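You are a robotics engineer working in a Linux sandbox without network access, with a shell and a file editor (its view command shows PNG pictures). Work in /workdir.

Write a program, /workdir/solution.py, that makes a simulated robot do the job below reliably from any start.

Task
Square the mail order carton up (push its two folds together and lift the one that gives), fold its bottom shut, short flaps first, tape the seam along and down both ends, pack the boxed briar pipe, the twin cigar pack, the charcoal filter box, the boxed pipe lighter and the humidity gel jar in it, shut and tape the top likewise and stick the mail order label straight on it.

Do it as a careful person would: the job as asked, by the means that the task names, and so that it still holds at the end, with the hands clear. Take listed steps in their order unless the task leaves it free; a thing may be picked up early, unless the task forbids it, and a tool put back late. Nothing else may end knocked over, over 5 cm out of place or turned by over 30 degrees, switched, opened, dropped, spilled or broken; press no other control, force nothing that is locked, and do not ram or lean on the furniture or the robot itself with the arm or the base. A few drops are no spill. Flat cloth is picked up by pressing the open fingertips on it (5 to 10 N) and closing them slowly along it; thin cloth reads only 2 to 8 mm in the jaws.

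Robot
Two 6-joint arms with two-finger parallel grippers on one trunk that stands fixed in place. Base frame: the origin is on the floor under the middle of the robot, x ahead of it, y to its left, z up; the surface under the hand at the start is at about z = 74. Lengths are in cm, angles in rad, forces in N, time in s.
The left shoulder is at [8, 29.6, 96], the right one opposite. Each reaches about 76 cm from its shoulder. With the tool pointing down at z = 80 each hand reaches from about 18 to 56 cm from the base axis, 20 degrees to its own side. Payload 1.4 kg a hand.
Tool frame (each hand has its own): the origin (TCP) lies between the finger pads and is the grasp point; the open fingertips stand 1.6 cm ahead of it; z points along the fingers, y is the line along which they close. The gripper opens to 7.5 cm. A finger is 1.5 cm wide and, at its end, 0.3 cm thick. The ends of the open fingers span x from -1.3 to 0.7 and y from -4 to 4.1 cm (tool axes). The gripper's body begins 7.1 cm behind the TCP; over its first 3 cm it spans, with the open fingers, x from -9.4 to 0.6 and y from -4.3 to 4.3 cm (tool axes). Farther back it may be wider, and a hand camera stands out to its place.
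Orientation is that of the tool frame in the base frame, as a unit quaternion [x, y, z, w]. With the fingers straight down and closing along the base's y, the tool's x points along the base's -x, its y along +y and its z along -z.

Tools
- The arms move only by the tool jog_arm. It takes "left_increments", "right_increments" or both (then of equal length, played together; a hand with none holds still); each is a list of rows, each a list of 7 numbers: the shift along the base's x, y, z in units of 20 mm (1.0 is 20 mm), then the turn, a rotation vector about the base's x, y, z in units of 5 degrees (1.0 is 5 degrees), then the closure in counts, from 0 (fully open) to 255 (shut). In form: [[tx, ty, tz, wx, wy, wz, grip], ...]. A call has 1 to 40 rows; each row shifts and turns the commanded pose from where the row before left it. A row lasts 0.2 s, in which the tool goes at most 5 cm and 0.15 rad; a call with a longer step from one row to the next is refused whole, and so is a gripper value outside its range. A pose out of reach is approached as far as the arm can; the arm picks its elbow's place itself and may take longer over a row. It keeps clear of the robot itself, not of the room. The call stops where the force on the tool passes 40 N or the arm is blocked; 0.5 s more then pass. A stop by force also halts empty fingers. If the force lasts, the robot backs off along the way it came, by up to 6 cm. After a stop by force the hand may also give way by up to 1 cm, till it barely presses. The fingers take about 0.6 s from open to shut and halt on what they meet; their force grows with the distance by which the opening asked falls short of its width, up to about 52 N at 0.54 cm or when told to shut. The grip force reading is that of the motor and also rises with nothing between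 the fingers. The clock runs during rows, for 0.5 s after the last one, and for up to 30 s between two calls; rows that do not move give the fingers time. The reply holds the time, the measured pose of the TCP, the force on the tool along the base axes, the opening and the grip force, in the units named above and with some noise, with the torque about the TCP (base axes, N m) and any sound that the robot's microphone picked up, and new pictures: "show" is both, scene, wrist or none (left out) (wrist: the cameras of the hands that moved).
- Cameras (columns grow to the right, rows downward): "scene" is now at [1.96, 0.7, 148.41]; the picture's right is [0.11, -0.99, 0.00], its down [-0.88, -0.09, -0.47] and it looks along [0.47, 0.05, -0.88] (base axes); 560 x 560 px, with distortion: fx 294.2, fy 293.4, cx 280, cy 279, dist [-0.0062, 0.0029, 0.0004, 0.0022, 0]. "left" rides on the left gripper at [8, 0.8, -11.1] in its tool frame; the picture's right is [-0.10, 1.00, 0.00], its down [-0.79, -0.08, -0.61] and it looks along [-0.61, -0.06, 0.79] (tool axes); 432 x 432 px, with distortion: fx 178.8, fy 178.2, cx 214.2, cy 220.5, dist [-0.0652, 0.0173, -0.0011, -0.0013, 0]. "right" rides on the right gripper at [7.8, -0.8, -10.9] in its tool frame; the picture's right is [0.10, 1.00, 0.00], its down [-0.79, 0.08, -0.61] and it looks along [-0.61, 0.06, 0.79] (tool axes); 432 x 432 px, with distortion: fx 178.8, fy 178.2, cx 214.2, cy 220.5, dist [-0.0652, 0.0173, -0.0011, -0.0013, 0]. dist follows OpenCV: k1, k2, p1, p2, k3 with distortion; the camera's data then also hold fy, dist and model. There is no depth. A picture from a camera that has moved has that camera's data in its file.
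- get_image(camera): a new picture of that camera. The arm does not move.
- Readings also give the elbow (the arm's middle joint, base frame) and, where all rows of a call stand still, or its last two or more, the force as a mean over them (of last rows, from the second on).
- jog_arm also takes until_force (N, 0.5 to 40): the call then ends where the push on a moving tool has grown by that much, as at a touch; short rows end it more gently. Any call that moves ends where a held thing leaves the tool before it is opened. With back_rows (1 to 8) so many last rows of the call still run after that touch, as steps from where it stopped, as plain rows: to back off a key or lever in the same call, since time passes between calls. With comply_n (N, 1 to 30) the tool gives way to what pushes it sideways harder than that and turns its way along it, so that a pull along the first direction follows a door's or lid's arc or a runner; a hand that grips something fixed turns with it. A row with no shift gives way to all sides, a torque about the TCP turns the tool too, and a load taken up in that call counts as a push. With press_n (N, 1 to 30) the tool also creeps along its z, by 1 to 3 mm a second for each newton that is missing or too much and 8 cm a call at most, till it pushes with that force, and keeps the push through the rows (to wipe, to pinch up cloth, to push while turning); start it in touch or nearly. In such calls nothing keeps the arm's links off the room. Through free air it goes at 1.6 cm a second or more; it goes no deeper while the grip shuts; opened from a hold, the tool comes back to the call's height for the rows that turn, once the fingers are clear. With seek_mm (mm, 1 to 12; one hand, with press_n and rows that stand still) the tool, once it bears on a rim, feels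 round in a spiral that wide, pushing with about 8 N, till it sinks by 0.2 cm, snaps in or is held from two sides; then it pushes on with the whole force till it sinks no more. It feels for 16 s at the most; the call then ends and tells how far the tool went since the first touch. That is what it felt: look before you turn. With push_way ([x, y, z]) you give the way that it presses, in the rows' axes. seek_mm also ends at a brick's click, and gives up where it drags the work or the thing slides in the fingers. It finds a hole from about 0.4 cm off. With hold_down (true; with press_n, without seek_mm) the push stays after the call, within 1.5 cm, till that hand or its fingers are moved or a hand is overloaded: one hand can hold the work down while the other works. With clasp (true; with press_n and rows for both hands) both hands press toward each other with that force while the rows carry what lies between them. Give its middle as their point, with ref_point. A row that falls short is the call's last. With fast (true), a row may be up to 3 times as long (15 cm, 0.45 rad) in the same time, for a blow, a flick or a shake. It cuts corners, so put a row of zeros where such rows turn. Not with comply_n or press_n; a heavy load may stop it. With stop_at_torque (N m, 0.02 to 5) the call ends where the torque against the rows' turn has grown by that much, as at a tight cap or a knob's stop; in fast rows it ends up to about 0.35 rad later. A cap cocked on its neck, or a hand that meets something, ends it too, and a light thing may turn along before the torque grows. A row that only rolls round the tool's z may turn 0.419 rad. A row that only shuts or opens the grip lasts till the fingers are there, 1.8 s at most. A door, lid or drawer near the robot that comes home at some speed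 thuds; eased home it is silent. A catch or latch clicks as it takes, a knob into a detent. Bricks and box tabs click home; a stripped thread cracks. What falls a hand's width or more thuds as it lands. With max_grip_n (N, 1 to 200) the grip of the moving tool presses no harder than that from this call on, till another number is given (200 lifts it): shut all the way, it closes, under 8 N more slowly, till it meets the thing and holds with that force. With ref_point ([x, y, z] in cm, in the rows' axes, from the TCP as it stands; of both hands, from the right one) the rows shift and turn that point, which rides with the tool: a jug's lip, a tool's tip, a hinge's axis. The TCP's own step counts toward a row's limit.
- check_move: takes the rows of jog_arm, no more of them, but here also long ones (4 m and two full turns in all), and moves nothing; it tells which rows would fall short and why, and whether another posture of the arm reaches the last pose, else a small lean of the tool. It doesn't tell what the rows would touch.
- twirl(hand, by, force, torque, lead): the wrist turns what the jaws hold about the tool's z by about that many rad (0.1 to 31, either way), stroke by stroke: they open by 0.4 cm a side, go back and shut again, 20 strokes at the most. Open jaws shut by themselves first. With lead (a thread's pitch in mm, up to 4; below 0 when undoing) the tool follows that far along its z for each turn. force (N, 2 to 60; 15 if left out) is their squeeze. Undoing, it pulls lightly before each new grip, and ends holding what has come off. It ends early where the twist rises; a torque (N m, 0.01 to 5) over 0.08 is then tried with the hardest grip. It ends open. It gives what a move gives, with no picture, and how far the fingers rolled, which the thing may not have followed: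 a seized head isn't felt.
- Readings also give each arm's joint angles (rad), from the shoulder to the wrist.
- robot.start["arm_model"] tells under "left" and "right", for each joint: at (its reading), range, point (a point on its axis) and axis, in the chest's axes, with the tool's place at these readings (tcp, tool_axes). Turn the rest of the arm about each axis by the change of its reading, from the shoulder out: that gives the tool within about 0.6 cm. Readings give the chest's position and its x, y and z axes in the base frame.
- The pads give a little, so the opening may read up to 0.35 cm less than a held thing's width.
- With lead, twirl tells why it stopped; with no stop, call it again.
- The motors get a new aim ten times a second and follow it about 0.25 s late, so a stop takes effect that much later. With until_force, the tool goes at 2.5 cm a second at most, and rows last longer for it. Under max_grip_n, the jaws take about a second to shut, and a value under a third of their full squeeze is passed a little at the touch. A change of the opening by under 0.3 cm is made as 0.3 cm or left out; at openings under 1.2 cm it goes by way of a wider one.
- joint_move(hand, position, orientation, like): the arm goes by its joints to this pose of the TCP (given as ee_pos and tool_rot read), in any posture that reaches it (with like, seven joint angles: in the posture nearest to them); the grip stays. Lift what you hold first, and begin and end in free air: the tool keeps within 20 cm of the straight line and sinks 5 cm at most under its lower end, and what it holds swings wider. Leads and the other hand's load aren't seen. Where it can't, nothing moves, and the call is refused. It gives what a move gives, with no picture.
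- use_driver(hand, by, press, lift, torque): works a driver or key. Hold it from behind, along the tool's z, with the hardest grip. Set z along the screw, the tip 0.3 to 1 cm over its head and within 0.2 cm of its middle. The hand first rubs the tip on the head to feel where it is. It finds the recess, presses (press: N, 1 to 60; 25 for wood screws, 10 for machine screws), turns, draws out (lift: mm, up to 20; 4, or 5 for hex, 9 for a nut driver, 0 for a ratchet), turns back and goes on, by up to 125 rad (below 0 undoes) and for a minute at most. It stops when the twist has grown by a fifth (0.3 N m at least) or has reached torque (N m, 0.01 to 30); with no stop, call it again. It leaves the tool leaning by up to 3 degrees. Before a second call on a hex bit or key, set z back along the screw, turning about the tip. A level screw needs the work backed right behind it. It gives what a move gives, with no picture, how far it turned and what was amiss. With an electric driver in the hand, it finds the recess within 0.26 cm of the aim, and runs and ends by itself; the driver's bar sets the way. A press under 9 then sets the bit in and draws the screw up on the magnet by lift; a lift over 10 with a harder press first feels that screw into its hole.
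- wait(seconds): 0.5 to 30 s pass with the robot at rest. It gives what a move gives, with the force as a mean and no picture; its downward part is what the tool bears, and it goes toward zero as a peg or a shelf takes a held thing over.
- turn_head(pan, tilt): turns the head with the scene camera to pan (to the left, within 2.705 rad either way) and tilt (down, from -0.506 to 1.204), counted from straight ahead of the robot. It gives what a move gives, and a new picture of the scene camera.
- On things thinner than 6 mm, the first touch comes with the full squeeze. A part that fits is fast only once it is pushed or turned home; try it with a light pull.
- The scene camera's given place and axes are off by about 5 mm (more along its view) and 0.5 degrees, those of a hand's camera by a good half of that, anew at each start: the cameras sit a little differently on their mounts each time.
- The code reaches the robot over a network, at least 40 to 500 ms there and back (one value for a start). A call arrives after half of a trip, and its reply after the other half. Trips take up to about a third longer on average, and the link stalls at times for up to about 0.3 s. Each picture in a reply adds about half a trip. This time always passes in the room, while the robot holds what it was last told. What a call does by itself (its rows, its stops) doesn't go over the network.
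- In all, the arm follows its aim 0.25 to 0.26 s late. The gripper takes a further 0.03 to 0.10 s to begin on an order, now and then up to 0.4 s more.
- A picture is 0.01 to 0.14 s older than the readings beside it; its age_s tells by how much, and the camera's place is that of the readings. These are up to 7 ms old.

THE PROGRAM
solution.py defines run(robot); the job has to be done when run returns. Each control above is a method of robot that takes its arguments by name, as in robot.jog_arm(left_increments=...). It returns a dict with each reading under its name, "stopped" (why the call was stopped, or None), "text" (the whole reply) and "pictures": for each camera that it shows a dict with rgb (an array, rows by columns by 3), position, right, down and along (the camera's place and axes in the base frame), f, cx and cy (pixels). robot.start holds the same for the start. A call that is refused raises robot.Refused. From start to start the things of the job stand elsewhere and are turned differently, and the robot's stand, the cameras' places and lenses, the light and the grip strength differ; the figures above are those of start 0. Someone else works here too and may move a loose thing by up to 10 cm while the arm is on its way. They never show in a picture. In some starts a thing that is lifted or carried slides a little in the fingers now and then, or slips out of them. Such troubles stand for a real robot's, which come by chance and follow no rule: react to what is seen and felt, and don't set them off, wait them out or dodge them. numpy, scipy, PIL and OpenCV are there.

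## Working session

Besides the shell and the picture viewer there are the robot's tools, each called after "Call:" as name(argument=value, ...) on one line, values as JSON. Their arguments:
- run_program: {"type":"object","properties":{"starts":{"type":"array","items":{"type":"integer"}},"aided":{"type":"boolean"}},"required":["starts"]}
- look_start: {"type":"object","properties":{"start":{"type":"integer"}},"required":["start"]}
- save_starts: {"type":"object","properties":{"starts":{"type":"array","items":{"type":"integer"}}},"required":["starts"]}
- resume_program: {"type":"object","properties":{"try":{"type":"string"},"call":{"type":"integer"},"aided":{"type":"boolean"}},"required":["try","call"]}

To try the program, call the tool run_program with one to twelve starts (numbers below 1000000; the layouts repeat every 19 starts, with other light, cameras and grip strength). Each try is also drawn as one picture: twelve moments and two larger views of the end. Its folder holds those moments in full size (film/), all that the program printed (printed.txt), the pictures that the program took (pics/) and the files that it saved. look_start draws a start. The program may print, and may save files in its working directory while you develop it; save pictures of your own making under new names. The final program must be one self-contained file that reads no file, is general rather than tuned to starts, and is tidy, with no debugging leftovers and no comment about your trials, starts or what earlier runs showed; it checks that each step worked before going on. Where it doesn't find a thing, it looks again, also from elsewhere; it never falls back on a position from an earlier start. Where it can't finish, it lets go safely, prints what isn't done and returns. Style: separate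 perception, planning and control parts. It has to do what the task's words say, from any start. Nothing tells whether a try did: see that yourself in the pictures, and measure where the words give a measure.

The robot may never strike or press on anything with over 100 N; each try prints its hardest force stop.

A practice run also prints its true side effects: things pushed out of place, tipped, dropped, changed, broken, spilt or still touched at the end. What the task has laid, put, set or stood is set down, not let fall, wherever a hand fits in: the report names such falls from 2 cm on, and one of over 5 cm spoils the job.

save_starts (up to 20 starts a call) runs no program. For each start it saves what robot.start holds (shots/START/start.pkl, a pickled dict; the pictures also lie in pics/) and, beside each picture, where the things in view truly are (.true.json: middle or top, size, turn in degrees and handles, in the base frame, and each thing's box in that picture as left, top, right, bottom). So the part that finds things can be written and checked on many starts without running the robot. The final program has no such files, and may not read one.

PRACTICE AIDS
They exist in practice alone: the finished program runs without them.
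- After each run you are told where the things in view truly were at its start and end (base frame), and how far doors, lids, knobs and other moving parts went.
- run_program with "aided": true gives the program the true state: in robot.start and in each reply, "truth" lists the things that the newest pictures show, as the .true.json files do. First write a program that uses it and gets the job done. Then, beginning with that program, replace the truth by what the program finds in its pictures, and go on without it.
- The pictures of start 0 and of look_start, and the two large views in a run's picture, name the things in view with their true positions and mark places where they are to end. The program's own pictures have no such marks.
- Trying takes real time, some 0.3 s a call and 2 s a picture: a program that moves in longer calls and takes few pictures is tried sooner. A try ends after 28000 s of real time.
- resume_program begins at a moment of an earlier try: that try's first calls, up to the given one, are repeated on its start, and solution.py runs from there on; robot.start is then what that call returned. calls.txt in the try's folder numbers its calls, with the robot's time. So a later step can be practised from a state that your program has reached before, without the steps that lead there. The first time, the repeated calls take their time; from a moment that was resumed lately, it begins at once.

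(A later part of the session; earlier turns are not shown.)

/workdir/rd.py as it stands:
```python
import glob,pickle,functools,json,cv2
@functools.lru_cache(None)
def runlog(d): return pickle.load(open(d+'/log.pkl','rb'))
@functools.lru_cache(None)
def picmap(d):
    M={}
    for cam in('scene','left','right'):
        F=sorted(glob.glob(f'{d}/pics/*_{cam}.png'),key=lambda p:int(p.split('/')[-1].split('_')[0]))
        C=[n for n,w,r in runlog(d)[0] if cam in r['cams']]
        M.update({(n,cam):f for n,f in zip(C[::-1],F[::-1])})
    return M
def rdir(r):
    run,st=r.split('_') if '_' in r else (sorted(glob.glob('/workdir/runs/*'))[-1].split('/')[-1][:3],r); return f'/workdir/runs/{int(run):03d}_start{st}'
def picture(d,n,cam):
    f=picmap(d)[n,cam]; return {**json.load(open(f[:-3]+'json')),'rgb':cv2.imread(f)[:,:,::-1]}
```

Call:
run_program(starts=[280,281,282,283,284,285,287,291,293,294,295,296], aided=true)

```text
start 280: the program ran to its end; ended at 1125 s after 510 calls; force stops 0; side effects: none; picture: runs/103_start280/film.png
truly, at the start (base frame, cm): mail order carton middle [47.5, 2.0, 74.2], turned -93.0 degrees; boxed briar pipe middle [68.4, 19.7, 75.9], turned -28.0 degrees; mail order carton inside top [43.1, 2.2, 82.8], turned -93.0 degrees; twin cigar pack middle [59.0, 34.3, 75.3], turned 73.0 degrees; charcoal filter box middle [49.0, 43.2, 75.7], turned -147.0 degrees; boxed pipe lighter middle [45.7, 21.8, 75.4], turned -101.0 degrees; humidity gel jar middle [34.9, 23.8, 75.9], turned 72.0 degrees; mail order label middle [62.4, -35.5, 81.5], turned -93.0 degrees; mail order carton front bottom flap middle [38.2, 2.5, 74.2], turned to 0.0 degrees (shut 90.0, open 0.0); mail order carton back bottom flap middle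 [37.2, -14.5, 75.2], turned to 0.0 degrees (shut 90.0, open 0.0); mail order carton left bottom flap middle [38.8, 6.5, 74.9], turned to 0.0 degrees (shut 90.0, open 0.0); mail order carton back wall middle [46.6, -15.0, 75.2], turned to 178.0 degrees (shut 90.0, open 0.0); mail order carton left wall middle [47.8, 6.0, 74.9], turned to 2.0 degrees (shut 90.0, open 0.0); mail order carton front top flap middle [56.9, 1.4, 74.2], turned to 0.0 degrees (shut 90.0, open 0.0); mail order carton back top flap middle [55.9, -15.5, 75.2], turned to 0.0 degrees (shut 90.0, open 0.0); mail order carton left top flap middle [56.7, 5.4, 74.9], turned to 0.0 degrees (shut 90.0, open 0.0)
truly, at the end (base frame, cm): mail order carton middle [50.7, 0.7, 79.2], turned -24.0 degrees; mail order label middle [48.4, -3.5, 84.6], turned -115.0 degrees; red tape gun middle [46.5, -48.6, 76.9], turned 6.0 degrees
truly, parts that move: mail order carton front bottom flap turns from 90 (shut) to 0 (open) degrees: 0 at the start, -0.2 to 90.3 on the way, 90 at the end; mail order carton back bottom flap turns from 90 (shut) to 0 (open) degrees: 0 at the start, -6.5 to 90.2 on the way, 90 at the end; mail order carton left bottom flap turns from 90 (shut) to 0 (open) degrees: 0 at the start, 0 to 136.1 on the way, 89.7 at the end; mail order carton back wall turns from 90 (shut) to 0 (open) degrees: 178 at the start, 69.2 to 178 on the way, 91.1 at the end; mail order carton left wall turns from 90 (shut) to 0 (open) degrees: 2 at the start, 2 to 110.8 on the way, 88.9 at the end; mail order carton front top flap turns from 90 (shut) to 0 (open) degrees: 0 at the start, -3.7 to 90.2 on the way, 90.2 at the end; mail order carton back top flap turns from 90 (shut) to 0 (open) degrees: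 0 at the start, -1.7 to 90.3 on the way, 90.2 at the end; mail order carton left top flap turns from 90 (shut) to 0 (open) degrees: 0 at the start, -1.3 to 118.9 on the way, 89.9 at the end

start 281: the program ran to its end; ended at 1092 s after 502 calls; force stops 0; side effects: none; picture: runs/103_start281/film.png
truly, at the start (base frame, cm): mail order carton middle [44.0, -17.1, 74.2], turned -97.0 degrees; boxed briar pipe middle [65.8, 3.0, 75.9], turned 126.0 degrees; mail order carton inside top [39.6, -16.6, 82.8], turned -97.0 degrees; twin cigar pack middle [42.6, 4.9, 75.3], turned 126.0 degrees; charcoal filter box middle [47.6, 18.2, 75.7], turned -102.0 degrees; boxed pipe lighter middle [51.9, 27.2, 75.4], turned 63.0 degrees; humidity gel jar middle [62.7, 22.4, 75.9], turned 127.0 degrees; mail order label middle [68.0, -50.2, 81.5], turned -114.0 degrees; mail order carton back bottom flap middle [32.6, -32.8, 75.2], turned to 0.0 degrees (shut 90.0, open 0.0); mail order carton front bottom flap middle [34.7, -16.0, 74.2], turned to 0.0 degrees (shut 90.0, open 0.0); mail order carton left bottom flap middle [35.5, -12.1, 74.9], turned to 0.0 degrees (shut 90.0, open 0.0); mail order carton back wall middle [41.9, -34.0, 75.2], turned to 178.0 degrees (shut 90.0, open 0.0); mail order carton left wall middle [44.5, -13.2, 74.9], turned to 2.0 degrees (shut 90.0, open 0.0); mail order carton back top flap middle [51.2, -35.2, 75.2], turned to 0.0 degrees (shut 90.0, open 0.0); mail order carton front top flap middle [53.3, -18.3, 74.2], turned to 0.0 degrees (shut 90.0, open 0.0); mail order carton left top flap middle [53.4, -14.3, 74.9], turned to 0.0 degrees (shut 90.0, open 0.0)
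truly, at the end (base frame, cm): mail order carton middle [51.1, 0.2, 79.2], turned -28.0 degrees; mail order label middle [48.5, -4.5, 84.7], turned -120.0 degrees
truly, parts that move: mail order carton back bottom flap turns from 90 (shut) to 0 (open) degrees: 0 at the start, -6 to 90.1 on the way, 90 at the end; mail order carton front bottom flap turns from 90 (shut) to 0 (open) degrees: 0 at the start, 0 to 90.3 on the way, 90 at the end; mail order carton left bottom flap turns from 90 (shut) to 0 (open) degrees: 0 at the start, 0 to 135.2 on the way, 89.7 at the end; mail order carton back wall turns from 90 (shut) to 0 (open) degrees: 178 at the start, 69.4 to 178 on the way, 91.2 at the end; mail order carton left wall turns from 90 (shut) to 0 (open) degrees: 2 at the start, 2 to 110.6 on the way, 88.8 at the end; mail order carton back top flap turns from 90 (shut) to 0 (open) degrees: 0 at the start, -3.2 to 90.3 on the way, 90.1 at the end; mail order carton front top flap turns from 90 (shut) to 0 (open) degrees: 0 at the start, -3.5 to 89.3 on the way, 89.3 at the end; mail order carton left top flap turns from 90 (shut) to 0 (open) degrees: 0 at the start, -1.1 to 110.8 on the way, 89.9 at the end

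start 282: the program ran to its end; ended at 1103 s after 502 calls; force stops 0; side effects: none; picture: runs/103_start282/film.png
truly, at the start (base frame, cm): mail order carton middle [40.3, -13.1, 74.2], turned -102.0 degrees; boxed briar pipe middle [65.8, 5.6, 75.9], turned 116.0 degrees; mail order carton inside top [36.0, -12.1, 82.8], turned -102.0 degrees; twin cigar pack middle [48.3, 4.9, 75.3], turned 176.0 degrees; charcoal filter box middle [61.5, -6.4, 75.7], turned -61.0 degrees; boxed pipe lighter middle [54.2, 21.8, 75.4], turned 12.0 degrees; humidity gel jar middle [30.5, 13.1, 75.9], turned -5.0 degrees; mail order label middle [49.1, -52.4, 81.5], turned -102.0 degrees; mail order carton back bottom flap middle [27.5, -27.6, 75.2], turned to 0.0 degrees (shut 90.0, open 0.0); mail order carton back wall middle [36.7, -29.6, 75.2], turned to 178.0 degrees (shut 90.0, open 0.0); mail order carton front bottom flap middle [31.2, -11.0, 74.2], turned to 0.0 degrees (shut 90.0, open 0.0); mail order carton left bottom flap middle [32.4, -7.2, 74.9], turned to 0.0 degrees (shut 90.0, open 0.0); mail order carton left wall middle [41.2, -9.1, 74.9], turned to 2.0 degrees (shut 90.0, open 0.0); mail order carton back top flap middle [45.8, -31.7, 75.2], turned to 0.0 degrees (shut 90.0, open 0.0); mail order carton front top flap middle [49.5, -15.1, 74.2], turned to 0.0 degrees (shut 90.0, open 0.0); mail order carton left top flap middle [50.0, -11.1, 74.9], turned to 0.0 degrees (shut 90.0, open 0.0)
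truly, at the end (base frame, cm): mail order carton middle [50.9, -7.1, 79.2], turned -40.0 degrees; mail order label middle [47.2, -10.6, 84.5], turned -129.0 degrees; red tape gun middle [31.5, -63.2, 76.9], turned -1.0 degrees; label feeder middle [51.6, -52.9, 77.7], turned -102.0 degrees
truly, parts that move: mail order carton back bottom flap turns from 90 (shut) to 0 (open) degrees: 0 at the start, -4.9 to 90 on the way, 90 at the end; mail order carton back wall turns from 90 (shut) to 0 (open) degrees: 178 at the start, 69.8 to 178 on the way, 91.4 at the end; mail order carton front bottom flap turns from 90 (shut) to 0 (open) degrees: 0 at the start, 0 to 90.3 on the way, 90 at the end; mail order carton left bottom flap turns from 90 (shut) to 0 (open) degrees: 0 at the start, 0 to 136.5 on the way, 89.7 at the end; mail order carton left wall turns from 90 (shut) to 0 (open) degrees: 2 at the start, 2 to 110.2 on the way, 88.6 at the end; mail order carton back top flap turns from 90 (shut) to 0 (open) degrees: 0 at the start, -2.4 to 90.3 on the way, 90.2 at the end; mail order carton front top flap turns from 90 (shut) to 0 (open) degrees: 0 at the start, -3.7 to 90.3 on the way, 90.2 at the end; mail order carton left top flap turns from 90 (shut) to 0 (open) degrees: 0 at the start, -1.4 to 114.7 on the way, 89.9 at the end

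start 283: the program ran to its end; ended at 1315 s after 578 calls; force stops 0; side effects: none; picture: runs/103_start283/film.png
truly, at the start (base frame, cm): boxed briar pipe middle [43.2, -30.4, 75.9], turned -130.0 degrees; mail order carton inside top [21.7, -16.9, 82.8], turned -122.0 degrees; twin cigar pack middle [50.5, -4.4, 75.3], turned -139.0 degrees; charcoal filter box middle [42.5, 3.3, 75.7], turned 90.0 degrees; boxed pipe lighter middle [31.0, 13.5, 75.4], turned -137.0 degrees; humidity gel jar middle [41.9, 16.0, 75.9], turned 11.0 degrees; mail order label middle [20.4, -59.2, 81.5], turned -122.0 degrees; mail order carton front top flap middle [33.4, -24.2, 74.2], turned to 0.0 degrees (shut 90.0, open 0.0); mail order carton left top flap middle [35.2, -20.6, 74.9], turned to 0.0 degrees (shut 90.0, open 0.0); mail order carton left wall middle [27.6, -15.8, 74.9], turned to 2.0 degrees (shut 90.0, open 0.0); mail order carton back top flap middle [24.3, -38.6, 75.2], turned to 0.0 degrees (shut 90.0, open 0.0); mail order carton back wall middle [16.4, -33.6, 75.2], turned to 178.0 degrees (shut 90.0, open 0.0); mail order carton front bottom flap middle [17.5, -14.2, 74.2], turned to 0.0 degrees (shut 90.0, open 0.0); mail order carton left bottom flap middle [20.0, -11.0, 74.9], turned to 0.0 degrees (shut 90.0, open 0.0); mail order carton back bottom flap middle [8.5, -28.6, 75.2], turned to 0.0 degrees (shut 90.0, open 0.0); carton leaflet middle [57.0, -42.1, 87.3], turned -122.0 degrees
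truly, at the end (base frame, cm): mail order carton middle [41.1, -1.0, 79.2], turned 3.0 degrees; mail order label middle [40.7, -6.7, 84.5], turned -88.0 degrees; label feeder middle [22.6, -60.6, 77.7], turned -122.0 degrees; red tape gun middle [0.7, -62.2, 76.9], turned -22.0 degrees
truly, parts that move: mail order carton front top flap turns from 90 (shut) to 0 (open) degrees: 0 at the start, -2.4 to 90.3 on the way, 90.2 at the end; mail order carton left top flap turns from 90 (shut) to 0 (open) degrees: 0 at the start, -1.4 to 119.9 on the way, 89.9 at the end; mail order carton left wall turns from 90 (shut) to 0 (open) degrees: 2 at the start, 2 to 114.6 on the way, 88.4 at the end; mail order carton back top flap turns from 90 (shut) to 0 (open) degrees: 0 at the start, -1 to 90.3 on the way, 90.2 at the end; mail order carton back wall turns from 90 (shut) to 0 (open) degrees: 178 at the start, 65.4 to 178 on the way, 91.6 at the end; mail order carton front bottom flap turns from 90 (shut) to 0 (open) degrees: 0 at the start, 0 to 90.3 on the way, 90 at the end; mail order carton left bottom flap turns from 90 (shut) to 0 (open) degrees: 0 at the start, 0 to 138.6 on the way, 89.7 at the end; mail order carton back bottom flap turns from 90 (shut) to 0 (open) degrees: 0 at the start, -5.1 to 90.3 on the way, 90 at the end

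start 284: the program ran to its end; ended at 1108 s after 486 calls; force stops 0; side effects: none; picture: runs/103_start284/film.png
truly, at the start (base frame, cm): mail order carton middle [38.4, -10.3, 74.2], turned -80.0 degrees; boxed briar pipe middle [45.8, 10.4, 75.9], turned -172.0 degrees; mail order carton inside top [34.0, -11.1, 82.8], turned -80.0 degrees; twin cigar pack middle [52.7, 26.2, 75.3], turned -56.0 degrees; charcoal filter box middle [63.5, 8.4, 75.7], turned -64.0 degrees; boxed pipe lighter middle [29.7, 24.9, 75.4], turned -89.0 degrees; humidity gel jar middle [30.0, 9.6, 75.9], turned 98.0 degrees; mail order label middle [62.6, -40.3, 81.5], turned -115.0 degrees; mail order carton front bottom flap middle [29.2, -11.9, 74.2], turned to 0.0 degrees (shut 90.0, open 0.0); mail order carton left bottom flap middle [28.9, -7.9, 74.9], turned to 0.0 degrees (shut 90.0, open 0.0); mail order carton left wall middle [37.7, -6.4, 74.9], turned to 2.0 degrees (shut 90.0, open 0.0); mail order carton back bottom flap middle [32.1, -28.7, 75.2], turned to 0.0 degrees (shut 90.0, open 0.0); mail order carton back wall middle [41.4, -27.0, 75.2], turned to 178.0 degrees (shut 90.0, open 0.0); mail order carton left top flap middle [46.6, -4.8, 74.9], turned to 0.0 degrees (shut 90.0, open 0.0); mail order carton front top flap middle [47.7, -8.7, 74.2], turned to 0.0 degrees (shut 90.0, open 0.0); mail order carton back top flap middle [50.6, -25.4, 75.2], turned to 0.0 degrees (shut 90.0, open 0.0)
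truly, at the end (base frame, cm): mail order carton middle [50.4, 0.5, 79.3], turned -24.0 degrees; twin cigar pack middle [52.3, 26.1, 75.3], turned -54.0 degrees; mail order label middle [47.6, -4.4, 84.6], turned -115.0 degrees
truly, parts that move: mail order carton front bottom flap turns from 90 (shut) to 0 (open) degrees: 0 at the start, -0.2 to 90.3 on the way, 89.8 at the end; mail order carton left bottom flap turns from 90 (shut) to 0 (open) degrees: 0 at the start, -0.1 to 140 on the way, 89.7 at the end; mail order carton left wall turns from 90 (shut) to 0 (open) degrees: 2 at the start, 2 to 112.8 on the way, 88.7 at the end; mail order carton back bottom flap turns from 90 (shut) to 0 (open) degrees: 0 at the start, -6 to 89.8 on the way, 89.8 at the end; mail order carton back wall turns from 90 (shut) to 0 (open) degrees: 178 at the start, 67.2 to 178 on the way, 91.3 at the end; mail order carton left top flap turns from 90 (shut) to 0 (open) degrees: 0 at the start, -1.2 to 120.5 on the way, 89.9 at the end; mail order carton front top flap turns from 90 (shut) to 0 (open) degrees: 0 at the start, -4.3 to 90.1 on the way, 90.1 at the end; mail order carton back top flap turns from 90 (shut) to 0 (open) degrees: 0 at the start, -0.5 to 90.3 on the way, 90.2 at the end

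start 285: the program ran to its end; ended at 1175 s after 504 calls; force stops 0; side effects: none; picture: runs/103_start285/film.png
truly, at the start (base frame, cm): mail order carton middle [42.8, -0.1, 74.2], turned -88.0 degrees; boxed briar pipe middle [44.4, 19.7, 75.9], turned -165.0 degrees; mail order carton inside top [38.4, -0.3, 82.8], turned -88.0 degrees; twin cigar pack middle [31.8, 36.4, 75.3], turned -159.0 degrees; charcoal filter box middle [23.6, 16.2, 75.7], turned -39.0 degrees; boxed pipe lighter middle [40.1, 27.8, 75.4], turned -156.0 degrees; humidity gel jar middle [32.1, 24.3, 75.9], turned -75.0 degrees; mail order label middle [65.2, -36.1, 81.5], turned -83.0 degrees; mail order carton back bottom flap middle [33.9, -17.4, 75.2], turned to 0.0 degrees (shut 90.0, open 0.0); mail order carton front bottom flap middle [33.4, -0.4, 74.2], turned to 0.0 degrees (shut 90.0, open 0.0); mail order carton left bottom flap middle [33.7, 3.6, 74.9], turned to 0.0 degrees (shut 90.0, open 0.0); mail order carton back wall middle [43.3, -17.1, 75.2], turned to 178.0 degrees (shut 90.0, open 0.0); mail order carton left wall middle [42.7, 3.9, 74.9], turned to 2.0 degrees (shut 90.0, open 0.0); mail order carton back top flap middle [52.7, -16.9, 75.2], turned to 0.0 degrees (shut 90.0, open 0.0); mail order carton front top flap middle [52.2, 0.1, 74.2], turned to 0.0 degrees (shut 90.0, open 0.0); mail order carton left top flap middle [51.7, 4.1, 74.9], turned to 0.0 degrees (shut 90.0, open 0.0)
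truly, at the end (base frame, cm): mail order carton middle [49.4, -9.3, 79.2], turned -43.0 degrees; mail order label middle [45.6, -13.0, 84.6], turned -133.0 degrees; red tape gun middle [44.6, -56.7, 76.9], turned 24.0 degrees; mail order carton back top flap middle [40.8, -19.1, 84.3], turned to 90.1 degrees (shut 90.0, open 0.0)
truly, parts that move: mail order carton back bottom flap turns from 90 (shut) to 0 (open) degrees: 0 at the start, -5.2 to 90.1 on the way, 90 at the end; mail order carton front bottom flap turns from 90 (shut) to 0 (open) degrees: 0 at the start, -0.2 to 90.3 on the way, 90 at the end; mail order carton left bottom flap turns from 90 (shut) to 0 (open) degrees: 0 at the start, 0 to 139.8 on the way, 89.7 at the end; mail order carton back wall turns from 90 (shut) to 0 (open) degrees: 178 at the start, 69.2 to 178 on the way, 91.5 at the end; mail order carton left wall turns from 90 (shut) to 0 (open) degrees: 2 at the start, 2 to 110.8 on the way, 88.5 at the end; mail order carton back top flap turns from 90 (shut) to 0 (open) degrees: 0 at the start, -0.8 to 90.3 on the way, 90.1 at the end; mail order carton front top flap turns from 90 (shut) to 0 (open) degrees: 0 at the start, -3.6 to 89.7 on the way, 89.7 at the end; mail order carton left top flap turns from 90 (shut) to 0 (open) degrees: 0 at the start, -1.3 to 120 on the way, 89.9 at the end

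start 287: the program ran to its end; ended at 1169 s after 525 calls; force stops 0; side effects: none; picture: runs/103_start287/film.png
truly, at the start (base frame, cm): mail order carton middle [47.9, -8.3, 74.2], turned -83.0 degrees; boxed briar pipe middle [69.9, 3.8, 75.9], turned -16.0 degrees; mail order carton inside top [43.5, -8.9, 82.8], turned -83.0 degrees; twin cigar pack middle [54.0, 27.5, 75.3], turned -89.0 degrees; charcoal filter box middle [52.2, 12.1, 75.7], turned -156.0 degrees; boxed pipe lighter middle [38.0, 33.1, 75.4], turned -171.0 degrees; humidity gel jar middle [42.4, 9.7, 75.9], turned 122.0 degrees; mail order label middle [70.1, -32.8, 81.5], turned -85.0 degrees; mail order carton left bottom flap middle [38.5, -5.5, 74.9], turned to 0.0 degrees (shut 90.0, open 0.0); mail order carton front bottom flap middle [38.6, -9.5, 74.2], turned to 0.0 degrees (shut 90.0, open 0.0); mail order carton back bottom flap middle [40.8, -26.4, 75.2], turned to 0.0 degrees (shut 90.0, open 0.0); mail order carton left wall middle [47.4, -4.3, 74.9], turned to 2.0 degrees (shut 90.0, open 0.0); mail order carton back wall middle [50.1, -25.1, 75.2], turned to 178.0 degrees (shut 90.0, open 0.0); mail order carton left top flap middle [56.3, -3.2, 74.9], turned to 0.0 degrees (shut 90.0, open 0.0); mail order carton front top flap middle [57.2, -7.1, 74.2], turned to 0.0 degrees (shut 90.0, open 0.0); mail order carton back top flap middle [59.4, -23.9, 75.2], turned to 0.0 degrees (shut 90.0, open 0.0)
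truly, at the end (base frame, cm): mail order carton middle [54.3, -3.3, 79.2], turned -34.0 degrees; mail order label middle [51.2, -7.2, 84.6], turned -124.0 degrees
truly, parts that move: mail order carton left bottom flap turns from 90 (shut) to 0 (open) degrees: 0 at the start, 0 to 131.9 on the way, 89.7 at the end; mail order carton front bottom flap turns from 90 (shut) to 0 (open) degrees: 0 at the start, 0 to 90.3 on the way, 90 at the end; mail order carton back bottom flap turns from 90 (shut) to 0 (open) degrees: 0 at the start, -6.9 to 90.3 on the way, 90 at the end; mail order carton left wall turns from 90 (shut) to 0 (open) degrees: 2 at the start, 2 to 111.3 on the way, 88.9 at the end; mail order carton back wall turns from 90 (shut) to 0 (open) degrees: 178 at the start, 68.7 to 178 on the way, 91.1 at the end; mail order carton left top flap turns from 90 (shut) to 0 (open) degrees: 0 at the start, -1.3 to 117.4 on the way, 90 at the end; mail order carton front top flap turns from 90 (shut) to 0 (open) degrees: 0 at the start, -4.2 to 90.3 on the way, 90.2 at the end; mail order carton back top flap turns from 90 (shut) to 0 (open) degrees: 0 at the start, -2.1 to 90.3 on the way, 90.2 at the end

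start 291: the program ran to its end; ended at 847 s after 332 calls; force stops 0; side effects: none; picture: runs/103_start291/film.png
truly, at the start (base frame, cm): mail order carton middle [47.5, -6.1, 74.2], turned -66.0 degrees; boxed briar pipe middle [71.6, 19.8, 75.9], turned 85.0 degrees; mail order carton inside top [43.4, -7.9, 82.8], turned -66.0 degrees; twin cigar pack middle [68.7, -0.6, 75.3], turned 82.0 degrees; charcoal filter box middle [52.1, 18.3, 75.7], turned -137.0 degrees; boxed pipe lighter middle [41.7, 35.7, 75.4], turned 104.0 degrees; humidity gel jar middle [51.3, 30.2, 75.9], turned -9.0 degrees; mail order label middle [66.1, -38.1, 81.5], turned -120.0 degrees; mail order carton left bottom flap middle [37.6, -6.0, 74.9], turned to 0.0 degrees (shut 90.0, open 0.0); mail order carton front bottom flap middle [38.9, -9.8, 74.2], turned to 0.0 degrees (shut 90.0, open 0.0); mail order carton back bottom flap middle [45.7, -25.4, 75.2], turned to 0.0 degrees (shut 90.0, open 0.0); mail order carton left wall middle [45.9, -2.4, 74.9], turned to 2.0 degrees (shut 90.0, open 0.0); mail order carton back wall middle [54.3, -21.6, 75.2], turned to 178.0 degrees (shut 90.0, open 0.0); mail order carton left top flap middle [54.1, 1.2, 74.9], turned to 0.0 degrees (shut 90.0, open 0.0); mail order carton front top flap middle [56.1, -2.3, 74.2], turned to 0.0 degrees (shut 90.0, open 0.0); mail order carton back top flap middle [62.9, -17.9, 75.2], turned to 0.0 degrees (shut 90.0, open 0.0)
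truly, at the end (base frame, cm): mail order carton middle [60.0, 6.7, 87.6], turned -26.0 degrees; mail order carton inside top [63.8, 14.5, 92.1], turned -26.0 degrees; twin cigar pack middle [54.4, 48.7, 75.3], turned -177.0 degrees; charcoal filter box middle [57.0, 38.6, 75.7], turned 180.0 degrees; boxed pipe lighter middle [47.4, 38.8, 75.4], turned 90.0 degrees; humidity gel jar middle [51.3, 30.2, 75.9], turned -9.0 degrees; mail order label middle [66.1, -38.1, 81.5], turned -120.0 degrees; mail order carton left wall middle [52.5, 20.0, 87.6], turned to 89.1 degrees (shut 90.0, open 0.0); mail order carton left bottom flap middle [56.4, 18.1, 92.3], turned to 89.9 degrees (shut 90.0, open 0.0); mail order carton left top flap middle [52.4, 20.0, 78.7], turned to -1.1 degrees (shut 90.0, open 0.0); mail order carton back bottom flap middle [65.9, 18.3, 92.8], turned to 89.1 degrees (shut 90.0, open 0.0)
truly, parts that move: mail order carton left bottom flap turns from 90 (shut) to 0 (open) degrees: 0 at the start, 0 to 137.1 on the way, 89.9 at the end; mail order carton front bottom flap turns from 90 (shut) to 0 (open) degrees: 0 at the start, 0 to 90.3 on the way, 90.2 at the end; mail order carton back bottom flap turns from 90 (shut) to 0 (open) degrees: 0 at the start, -6 to 89.2 on the way, 89.1 at the end; mail order carton left wall turns from 90 (shut) to 0 (open) degrees: 2 at the start, 2 to 109.4 on the way, 89.1 at the end; mail order carton back wall turns from 90 (shut) to 0 (open) degrees: 178 at the start, 70.6 to 178 on the way, 90.9 at the end; mail order carton left top flap turns from 90 (shut) to 0 (open) degrees: 0 at the start, -1.2 to 0.1 on the way, -1.1 at the end; mail order carton front top flap turns from 90 (shut) to 0 (open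) degrees: 0 at the start, -1.4 to 3.7 on the way, -0.9 at the end; mail order carton back top flap turns from 90 (shut) to 0 (open) degrees: 0 at the start, -1.5 to 3.2 on the way, 1.7 at the end

start 293: the program ran to its end; ended at 488 s after 220 calls; force stops 0; side effects: none; picture: runs/103_start293/film.png
truly, at the start (base frame, cm): mail order carton middle [42.3, -0.2, 74.2], turned -102.0 degrees; boxed briar pipe middle [67.5, 20.6, 75.9], turned 70.0 degrees; mail order carton inside top [37.9, 0.8, 82.8], turned -102.0 degrees; twin cigar pack middle [57.3, 33.3, 75.3], turned -64.0 degrees; charcoal filter box middle [67.0, -2.5, 75.7], turned -136.0 degrees; boxed pipe lighter middle [43.1, 29.0, 75.4], turned -3.0 degrees; humidity gel jar middle [42.1, 19.1, 75.9], turned 162.0 degrees; mail order label middle [60.5, -36.8, 81.5], turned -101.0 degrees; mail order carton back bottom flap middle [29.5, -14.8, 75.2], turned to 0.0 degrees (shut 90.0, open 0.0); mail order carton front bottom flap middle [33.1, 1.8, 74.2], turned to 0.0 degrees (shut 90.0, open 0.0); mail order carton left bottom flap middle [34.3, 5.6, 74.9], turned to 0.0 degrees (shut 90.0, open 0.0); mail order carton back wall middle [38.7, -16.8, 75.2], turned to 178.0 degrees (shut 90.0, open 0.0); mail order carton left wall middle [43.1, 3.8, 74.9], turned to 2.0 degrees (shut 90.0, open 0.0); mail order carton back top flap middle [47.9, -18.7, 75.2], turned to 0.0 degrees (shut 90.0, open 0.0); mail order carton front top flap middle [51.5, -2.1, 74.2], turned to 0.0 degrees (shut 90.0, open 0.0); mail order carton left top flap middle [51.9, 1.9, 74.9], turned to 0.0 degrees (shut 90.0, open 0.0)
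truly, at the end (base frame, cm): mail order carton middle [39.5, -7.2, 87.6], turned -113.0 degrees; boxed briar pipe middle [57.5, 38.6, 75.9], turned 1.0 degrees; mail order carton inside top [47.4, -10.6, 92.1], turned -113.0 degrees; twin cigar pack middle [44.9, 41.4, 75.3], turned -90.0 degrees; charcoal filter box middle [64.3, 23.8, 75.7], turned -178.0 degrees; boxed pipe lighter middle [43.1, 29.0, 75.4], turned -3.0 degrees; humidity gel jar middle [35.2, 36.5, 75.9], turned 163.0 degrees; mail order label middle [60.5, -36.8, 81.5], turned -101.0 degrees; mail order carton right bottom flap middle [42.8, -21.4, 96.4], turned to 17.3 degrees (shut 90.0, open 0.0)
truly, parts that move: mail order carton back bottom flap turns from 90 (shut) to 0 (open) degrees: 0 at the start, -6.6 to 4.8 on the way, -2.4 at the end; mail order carton front bottom flap turns from 90 (shut) to 0 (open) degrees: 0 at the start, -0.2 to 3.6 on the way, -0.2 at the end; mail order carton left bottom flap turns from 90 (shut) to 0 (open) degrees: 0 at the start, 0 to 135.6 on the way, 73.1 at the end; mail order carton back wall turns from 90 (shut) to 0 (open) degrees: 178 at the start, 69 to 178 on the way, 92.4 at the end; mail order carton left wall turns from 90 (shut) to 0 (open) degrees: 2 at the start, 2 to 111 on the way, 87.6 at the end; mail order carton back top flap turns from 90 (shut) to 0 (open) degrees: 0 at the start, -1.4 to 11.6 on the way, 1.4 at the end; mail order carton front top flap turns from 90 (shut) to 0 (open) degrees: 0 at the start, -6.7 to 1 on the way, -0.5 at the end; mail order carton left top flap turns from 90 (shut) to 0 (open) degrees: 0 at the start, -1.7 to 2.6 on the way, -1.4 at the end

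start 294: the program ran to its end; ended at 1032 s after 472 calls; force stops 0; side effects: none; picture: runs/103_start294/film.png
truly, at the start (base frame, cm): mail order carton middle [37.0, 3.4, 74.2], turned -98.0 degrees; boxed briar pipe middle [58.5, 10.2, 75.9], turned -84.0 degrees; mail order carton inside top [32.6, 4.0, 82.8], turned -98.0 degrees; twin cigar pack middle [38.0, 39.1, 75.3], turned -84.0 degrees; charcoal filter box middle [46.7, 32.5, 75.7], turned 101.0 degrees; boxed pipe lighter middle [58.4, 27.5, 75.4], turned 21.0 degrees; humidity gel jar middle [27.9, 29.9, 75.9], turned -30.0 degrees; mail order label middle [48.9, -35.1, 81.5], turned -98.0 degrees; red tape gun middle [32.0, -47.0, 76.9], turned 2.0 degrees; label feeder middle [51.5, -35.4, 77.7], turned -98.0 degrees; mail order carton right wall middle [34.2, -17.4, 74.5], turned to 2.0 degrees (shut 90.0, open 0.0); mail order carton right bottom flap middle [25.2, -16.2, 74.5], turned to -0.0 degrees (shut 90.0, open 0.0); mail order carton back wall middle [34.7, -13.4, 75.2], turned to 178.0 degrees (shut 90.0, open 0.0); mail order carton back bottom flap middle [25.4, -12.1, 75.2], turned to 0.0 degrees (shut 90.0, open 0.0); mail order carton back top flap middle [44.0, -14.7, 75.2], turned to 0.0 degrees (shut 90.0, open 0.0)
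truly, at the end (base frame, cm): mail order carton middle [50.9, -4.7, 79.2], turned -39.0 degrees; mail order label middle [47.9, -8.2, 84.6], turned -130.0 degrees; red tape gun middle [31.2, -46.9, 76.9], turned 10.0 degrees
truly, parts that move: mail order carton right wall turns from 90 (shut) to 0 (open) degrees: 2 at the start, 2 to 110.4 on the way, 88.4 at the end; mail order carton right bottom flap turns from 90 (shut) to 0 (open) degrees: -0 at the start, -0 to 151.7 on the way, 89.7 at the end; mail order carton back wall turns from 90 (shut) to 0 (open) degrees: 178 at the start, 69.6 to 178 on the way, 91.6 at the end; mail order carton back bottom flap turns from 90 (shut) to 0 (open) degrees: 0 at the start, -6.2 to 90 on the way, 90 at the end; mail order carton back top flap turns from 90 (shut) to 0 (open) degrees: 0 at the start, -0.8 to 90.3 on the way, 90.2 at the end; mail order carton left wall turns from 90 (shut) to 0 (open) degrees: 2 at the start, 2 to 110.4 on the way, 88.4 at the end; mail order carton left top flap turns from 90 (shut) to 0 (open) degrees: 0 at the start, -1.4 to 121.1 on the way, 90 at the end; mail order carton left bottom flap turns from 90 (shut) to 0 (open) degrees: 0 at the start, 0 to 138.7 on the way, 89.7 at the end

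start 295: the program ran to its end; ended at 1420 s after 592 calls; force stops 0; side effects: none; picture: runs/103_start295/film.png
truly, at the start (base frame, cm): mail order carton middle [40.7, -4.7, 74.2], turned -95.0 degrees; boxed briar pipe middle [62.9, -18.9, 75.9], turned -102.0 degrees; mail order carton inside top [36.2, -4.3, 82.8], turned -95.0 degrees; twin cigar pack middle [66.2, 7.6, 75.3], turned 164.0 degrees; charcoal filter box middle [57.0, 22.9, 75.7], turned 102.0 degrees; boxed pipe lighter middle [67.3, -3.5, 75.4], turned -131.0 degrees; humidity gel jar middle [65.0, 21.1, 75.9], turned -21.0 degrees; mail order label middle [63.2, -53.0, 81.5], turned -111.0 degrees; mail order carton back bottom flap middle [29.8, -20.8, 75.2], turned to 0.0 degrees (shut 90.0, open 0.0); mail order carton back wall middle [39.2, -21.6, 75.2], turned to 178.0 degrees (shut 90.0, open 0.0); mail order carton front bottom flap middle [31.3, -3.9, 74.2], turned to 0.0 degrees (shut 90.0, open 0.0); mail order carton left bottom flap middle [32.1, 0.1, 74.9], turned to 0.0 degrees (shut 90.0, open 0.0); mail order carton left wall middle [41.0, -0.7, 74.9], turned to 2.0 degrees (shut 90.0, open 0.0); mail order carton back top flap middle [48.5, -22.4, 75.2], turned to 0.0 degrees (shut 90.0, open 0.0); mail order carton front top flap middle [50.0, -5.5, 74.2], turned to 0.0 degrees (shut 90.0, open 0.0); mail order carton left top flap middle [50.0, -1.5, 74.9], turned to 0.0 degrees (shut 90.0, open 0.0)
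truly, at the end (base frame, cm): mail order carton middle [52.0, -2.5, 79.2], turned -32.0 degrees; mail order label middle [48.7, -6.8, 84.6], turned -121.0 degrees; red tape gun middle [40.0, -54.7, 76.9], turned -2.0 degrees
truly, parts that move: mail order carton back bottom flap turns from 90 (shut) to 0 (open) degrees: 0 at the start, -4.6 to 90.2 on the way, 90 at the end; mail order carton back wall turns from 90 (shut) to 0 (open) degrees: 178 at the start, 69.9 to 178 on the way, 91.3 at the end; mail order carton front bottom flap turns from 90 (shut) to 0 (open) degrees: 0 at the start, -0.5 to 90.3 on the way, 90 at the end; mail order carton left bottom flap turns from 90 (shut) to 0 (open) degrees: 0 at the start, 0 to 136.5 on the way, 89.7 at the end; mail order carton left wall turns from 90 (shut) to 0 (open) degrees: 2 at the start, 2 to 110.1 on the way, 88.7 at the end; mail order carton back top flap turns from 90 (shut) to 0 (open) degrees: 0 at the start, -1.6 to 90.3 on the way, 90.2 at the end; mail order carton front top flap turns from 90 (shut) to 0 (open) degrees: 0 at the start, -3.6 to 90.2 on the way, 90.2 at the end; mail order carton left top flap turns from 90 (shut) to 0 (open) degrees: 0 at the start, -3.4 to 110.9 on the way, 89.9 at the end

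start 296: the program ran to its end; ended at 1142 s after 498 calls; force stops 0; side effects: none; picture: runs/103_start296/film.png
truly, at the start (base frame, cm): mail order carton middle [31.1, 4.1, 74.2], turned -59.0 degrees; boxed briar pipe middle [51.5, 30.1, 75.9], turned 31.0 degrees; mail order carton inside top [27.3, 1.8, 82.8], turned -59.0 degrees; twin cigar pack middle [46.7, 47.7, 75.3], turned 126.0 degrees; charcoal filter box middle [54.7, 14.5, 75.7], turned -146.0 degrees; boxed pipe lighter middle [25.2, 37.6, 75.4], turned 78.0 degrees; humidity gel jar middle [27.8, 26.1, 75.9], turned -18.0 degrees; mail order label middle [60.1, -30.4, 81.5], turned -112.0 degrees; mail order carton front bottom flap middle [23.0, -0.7, 74.2], turned to 0.0 degrees (shut 90.0, open 0.0); mail order carton left bottom flap middle [21.3, 3.0, 74.9], turned to 0.0 degrees (shut 90.0, open 0.0); mail order carton left wall middle [29.1, 7.6, 74.9], turned to 2.0 degrees (shut 90.0, open 0.0); mail order carton back bottom flap middle [31.7, -15.3, 75.2], turned to 0.0 degrees (shut 90.0, open 0.0); mail order carton back wall middle [39.8, -10.5, 75.2], turned to 178.0 degrees (shut 90.0, open 0.0); mail order carton left top flap middle [36.8, 12.2, 74.9], turned to 0.0 degrees (shut 90.0, open 0.0); mail order carton front top flap middle [39.2, 8.9, 74.2], turned to 0.0 degrees (shut 90.0, open 0.0); mail order carton back top flap middle [47.8, -5.7, 75.2], turned to 0.0 degrees (shut 90.0, open 0.0)
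truly, at the end (base frame, cm): mail order carton middle [50.0, -1.0, 79.2], turned -34.0 degrees; mail order label middle [46.8, -5.2, 84.6], turned -124.0 degrees; red tape gun middle [39.4, -48.1, 76.9], turned -3.0 degrees
truly, parts that move: mail order carton front bottom flap turns from 90 (shut) to 0 (open) degrees: 0 at the start, 0 to 90.3 on the way, 90 at the end; mail order carton left bottom flap turns from 90 (shut) to 0 (open) degrees: 0 at the start, 0 to 131.4 on the way, 89.7 at the end; mail order carton left wall turns from 90 (shut) to 0 (open) degrees: 2 at the start, 2 to 111.4 on the way, 88.5 at the end; mail order carton back bottom flap turns from 90 (shut) to 0 (open) degrees: 0 at the start, -6.3 to 90.3 on the way, 90 at the end; mail order carton back wall turns from 90 (shut) to 0 (open) degrees: 178 at the start, 68.6 to 178 on the way, 91.5 at the end; mail order carton left top flap turns from 90 (shut) to 0 (open) degrees: 0 at the start, -1.4 to 116 on the way, 90 at the end; mail order carton front top flap turns from 90 (shut) to 0 (open) degrees: 0 at the start, -3.5 to 90.3 on the way, 90.2 at the end; mail order carton back top flap turns from 90 (shut) to 0 (open) degrees: 0 at the start, -2.2 to 90.3 on the way, 90.2 at the end
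```

```bash
cd /workdir; grep "PRINT\|END" runs/103_start*/out.txt | sed 's/runs.103_start//; s/.out.txt//' | cut -c1-150; grep -n "===== [678]" runs/103_start284/out.txt; awk '/===== 7/{f=1} /===== 8/{f=0} f' runs/103_start284/out.txt | cut -c1-150
```

```text
280:57 PRINT Trouble: the fingers have slid over the folds.
280:72 PRINT Trouble: the fingers have slid over the folds.
280:507 END ok
281:499 END ok
282:496 END ok
283:135 PRINT Trouble: the pipe box is not where it was seen.
283:575 END ok
284:263 PRINT Trouble: stopped in row 4 (left hand): the held thing left the tool; the commanded pose is now the measured one.
284:483 END ok
285:498 END ok
287:522 END ok
291:71 PRINT Trouble: stopped in row 3 (left hand): the held thing left the tool; the commanded pose is now the measured one.
291:305 PRINT Trouble: the flap is not in the fingers.
291:314 PRINT Trouble: the flap is not in the fingers.
291:323 PRINT Trouble: the flap is not in the fingers.
291:328 PRINT Trouble: the right hand cannot get at the carton.
291:330 PRINT Trouble: the right hand cannot get at the carton.
291:331 END TROUBLE the right hand cannot get at the carton
293:178 PRINT Trouble: a flap did not fold.
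293:205 PRINT Trouble: the near bottom flap did not fold.
293:212 PRINT Trouble: the left hand cannot get at the carton.
293:214 PRINT Trouble: the left hand cannot get at the carton.
293:216 PRINT Trouble: the left hand cannot get at the carton.
293:218 PRINT Trouble: the left hand cannot get at the carton.
293:219 END TROUBLE the left hand cannot get at the carton
294:466 END ok
295:56 PRINT Trouble: the fingers have landed on the cigar pack.
295:586 END ok
296:492 END ok
195:237 ===== 6 pack the pipe box
211:256 ===== 7 pack the cigar pack
224:273 ===== 8 pack the filter box
256 ===== 7 pack the cigar pack
256   plan pack399 l 0.6 -30 2 0 0
259   CONFIRM cigar pack 1 (52.8,26.1,-56.3) cig(0.1,-0.1,-0.3)
260 pack399/take_hold154 L(0.0,0.0,0.1)  
261 pack399/take_hold155  
262 pack399/take_hold157 L(-0.1,0.0,-0.2)w4.32  
263 pack400/lift167 L(-0.1,0.0,-0.4)w3.54  stopped in row 4 (left hand): the held thing left the tool; the commanded pose is now the measured one
263 PRINT Trouble: stopped in row 4 (left hand): the held thing left the tool; the commanded pose is now the measured one.
264 attempt36/let_go236 L(0.1,0.1,0.1)w1.13  
267 attempt36/park112  
268 attempt36/park112  
269   SEE 1 (35.8,1.6,4.9) s91 [-7  0  0 -1] err (-0.1,0.0,-0.2)0.3 > (-0.1,0.0,-0.2)0.3
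269   plan lies_insid54 l 0.1 10 -135
```

```bash
cd /workdir; export OMP_NUM_THREADS=1; cat m.py | head -30; python3 m.py - 1 3 103_284:269,271,272l
```

```text
#!/usr/bin/env python3
"""m.py crop scale cols  RUN_START:call[l|r],call.. ...   (crop 'x0,y0,x1,y1' or -)"""
import sys,glob,cv2,numpy as np
from mont import grid,label
from rd import *
crop=sys.argv[1]; sc=float(sys.argv[2]); ims=[]
last=sorted(glob.glob('/workdir/runs/*'))[-1].split('/')[-1][:3]
for a in sys.argv[4:]:
    r,cs=a.split(':'); run,st=r.split('_') if '_' in r else (last,r); d=f'/workdir/runs/{int(run):03d}_start{st}'
    for c in cs.split(','):
        cam={'l':'left','r':'right'}.get(c[-1],'scene'); c=c.rstrip('lr')
        for n in (range(int(c.split('-')[0]),int(c.split('-')[1])+1) if '-' in c else [int(c)]):
            if (n,cam) not in picmap(d): continue
            im=cv2.imread(picmap(d)[n,cam])
            if crop!='-':
                x0,y0,x1,y1=map(int,crop.split(',')); im=im[y0:y1,x0:x1] if cam=='scene' else cv2.resize(im,(y1-y0,)*2,interpolation=cv2.INTER_AREA) if sc<1.5 else cv2.resize(im,(int((y1-y0)*sc),)*2,interpolation=cv2.INTER_AREA)
            if cam=='scene' or crop=='-' or sc<1.5: im=cv2.resize(im,None,fx=sc,fy=sc,interpolation=cv2.INTER_CUBIC if sc>1 else cv2.INTER_AREA)
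            ims.append(label(im[:,:,::-1],f'{st}:{n}{cam[0]}'))
grid(ims,int(sys.argv[3]))
(560, 1680, 3)
```

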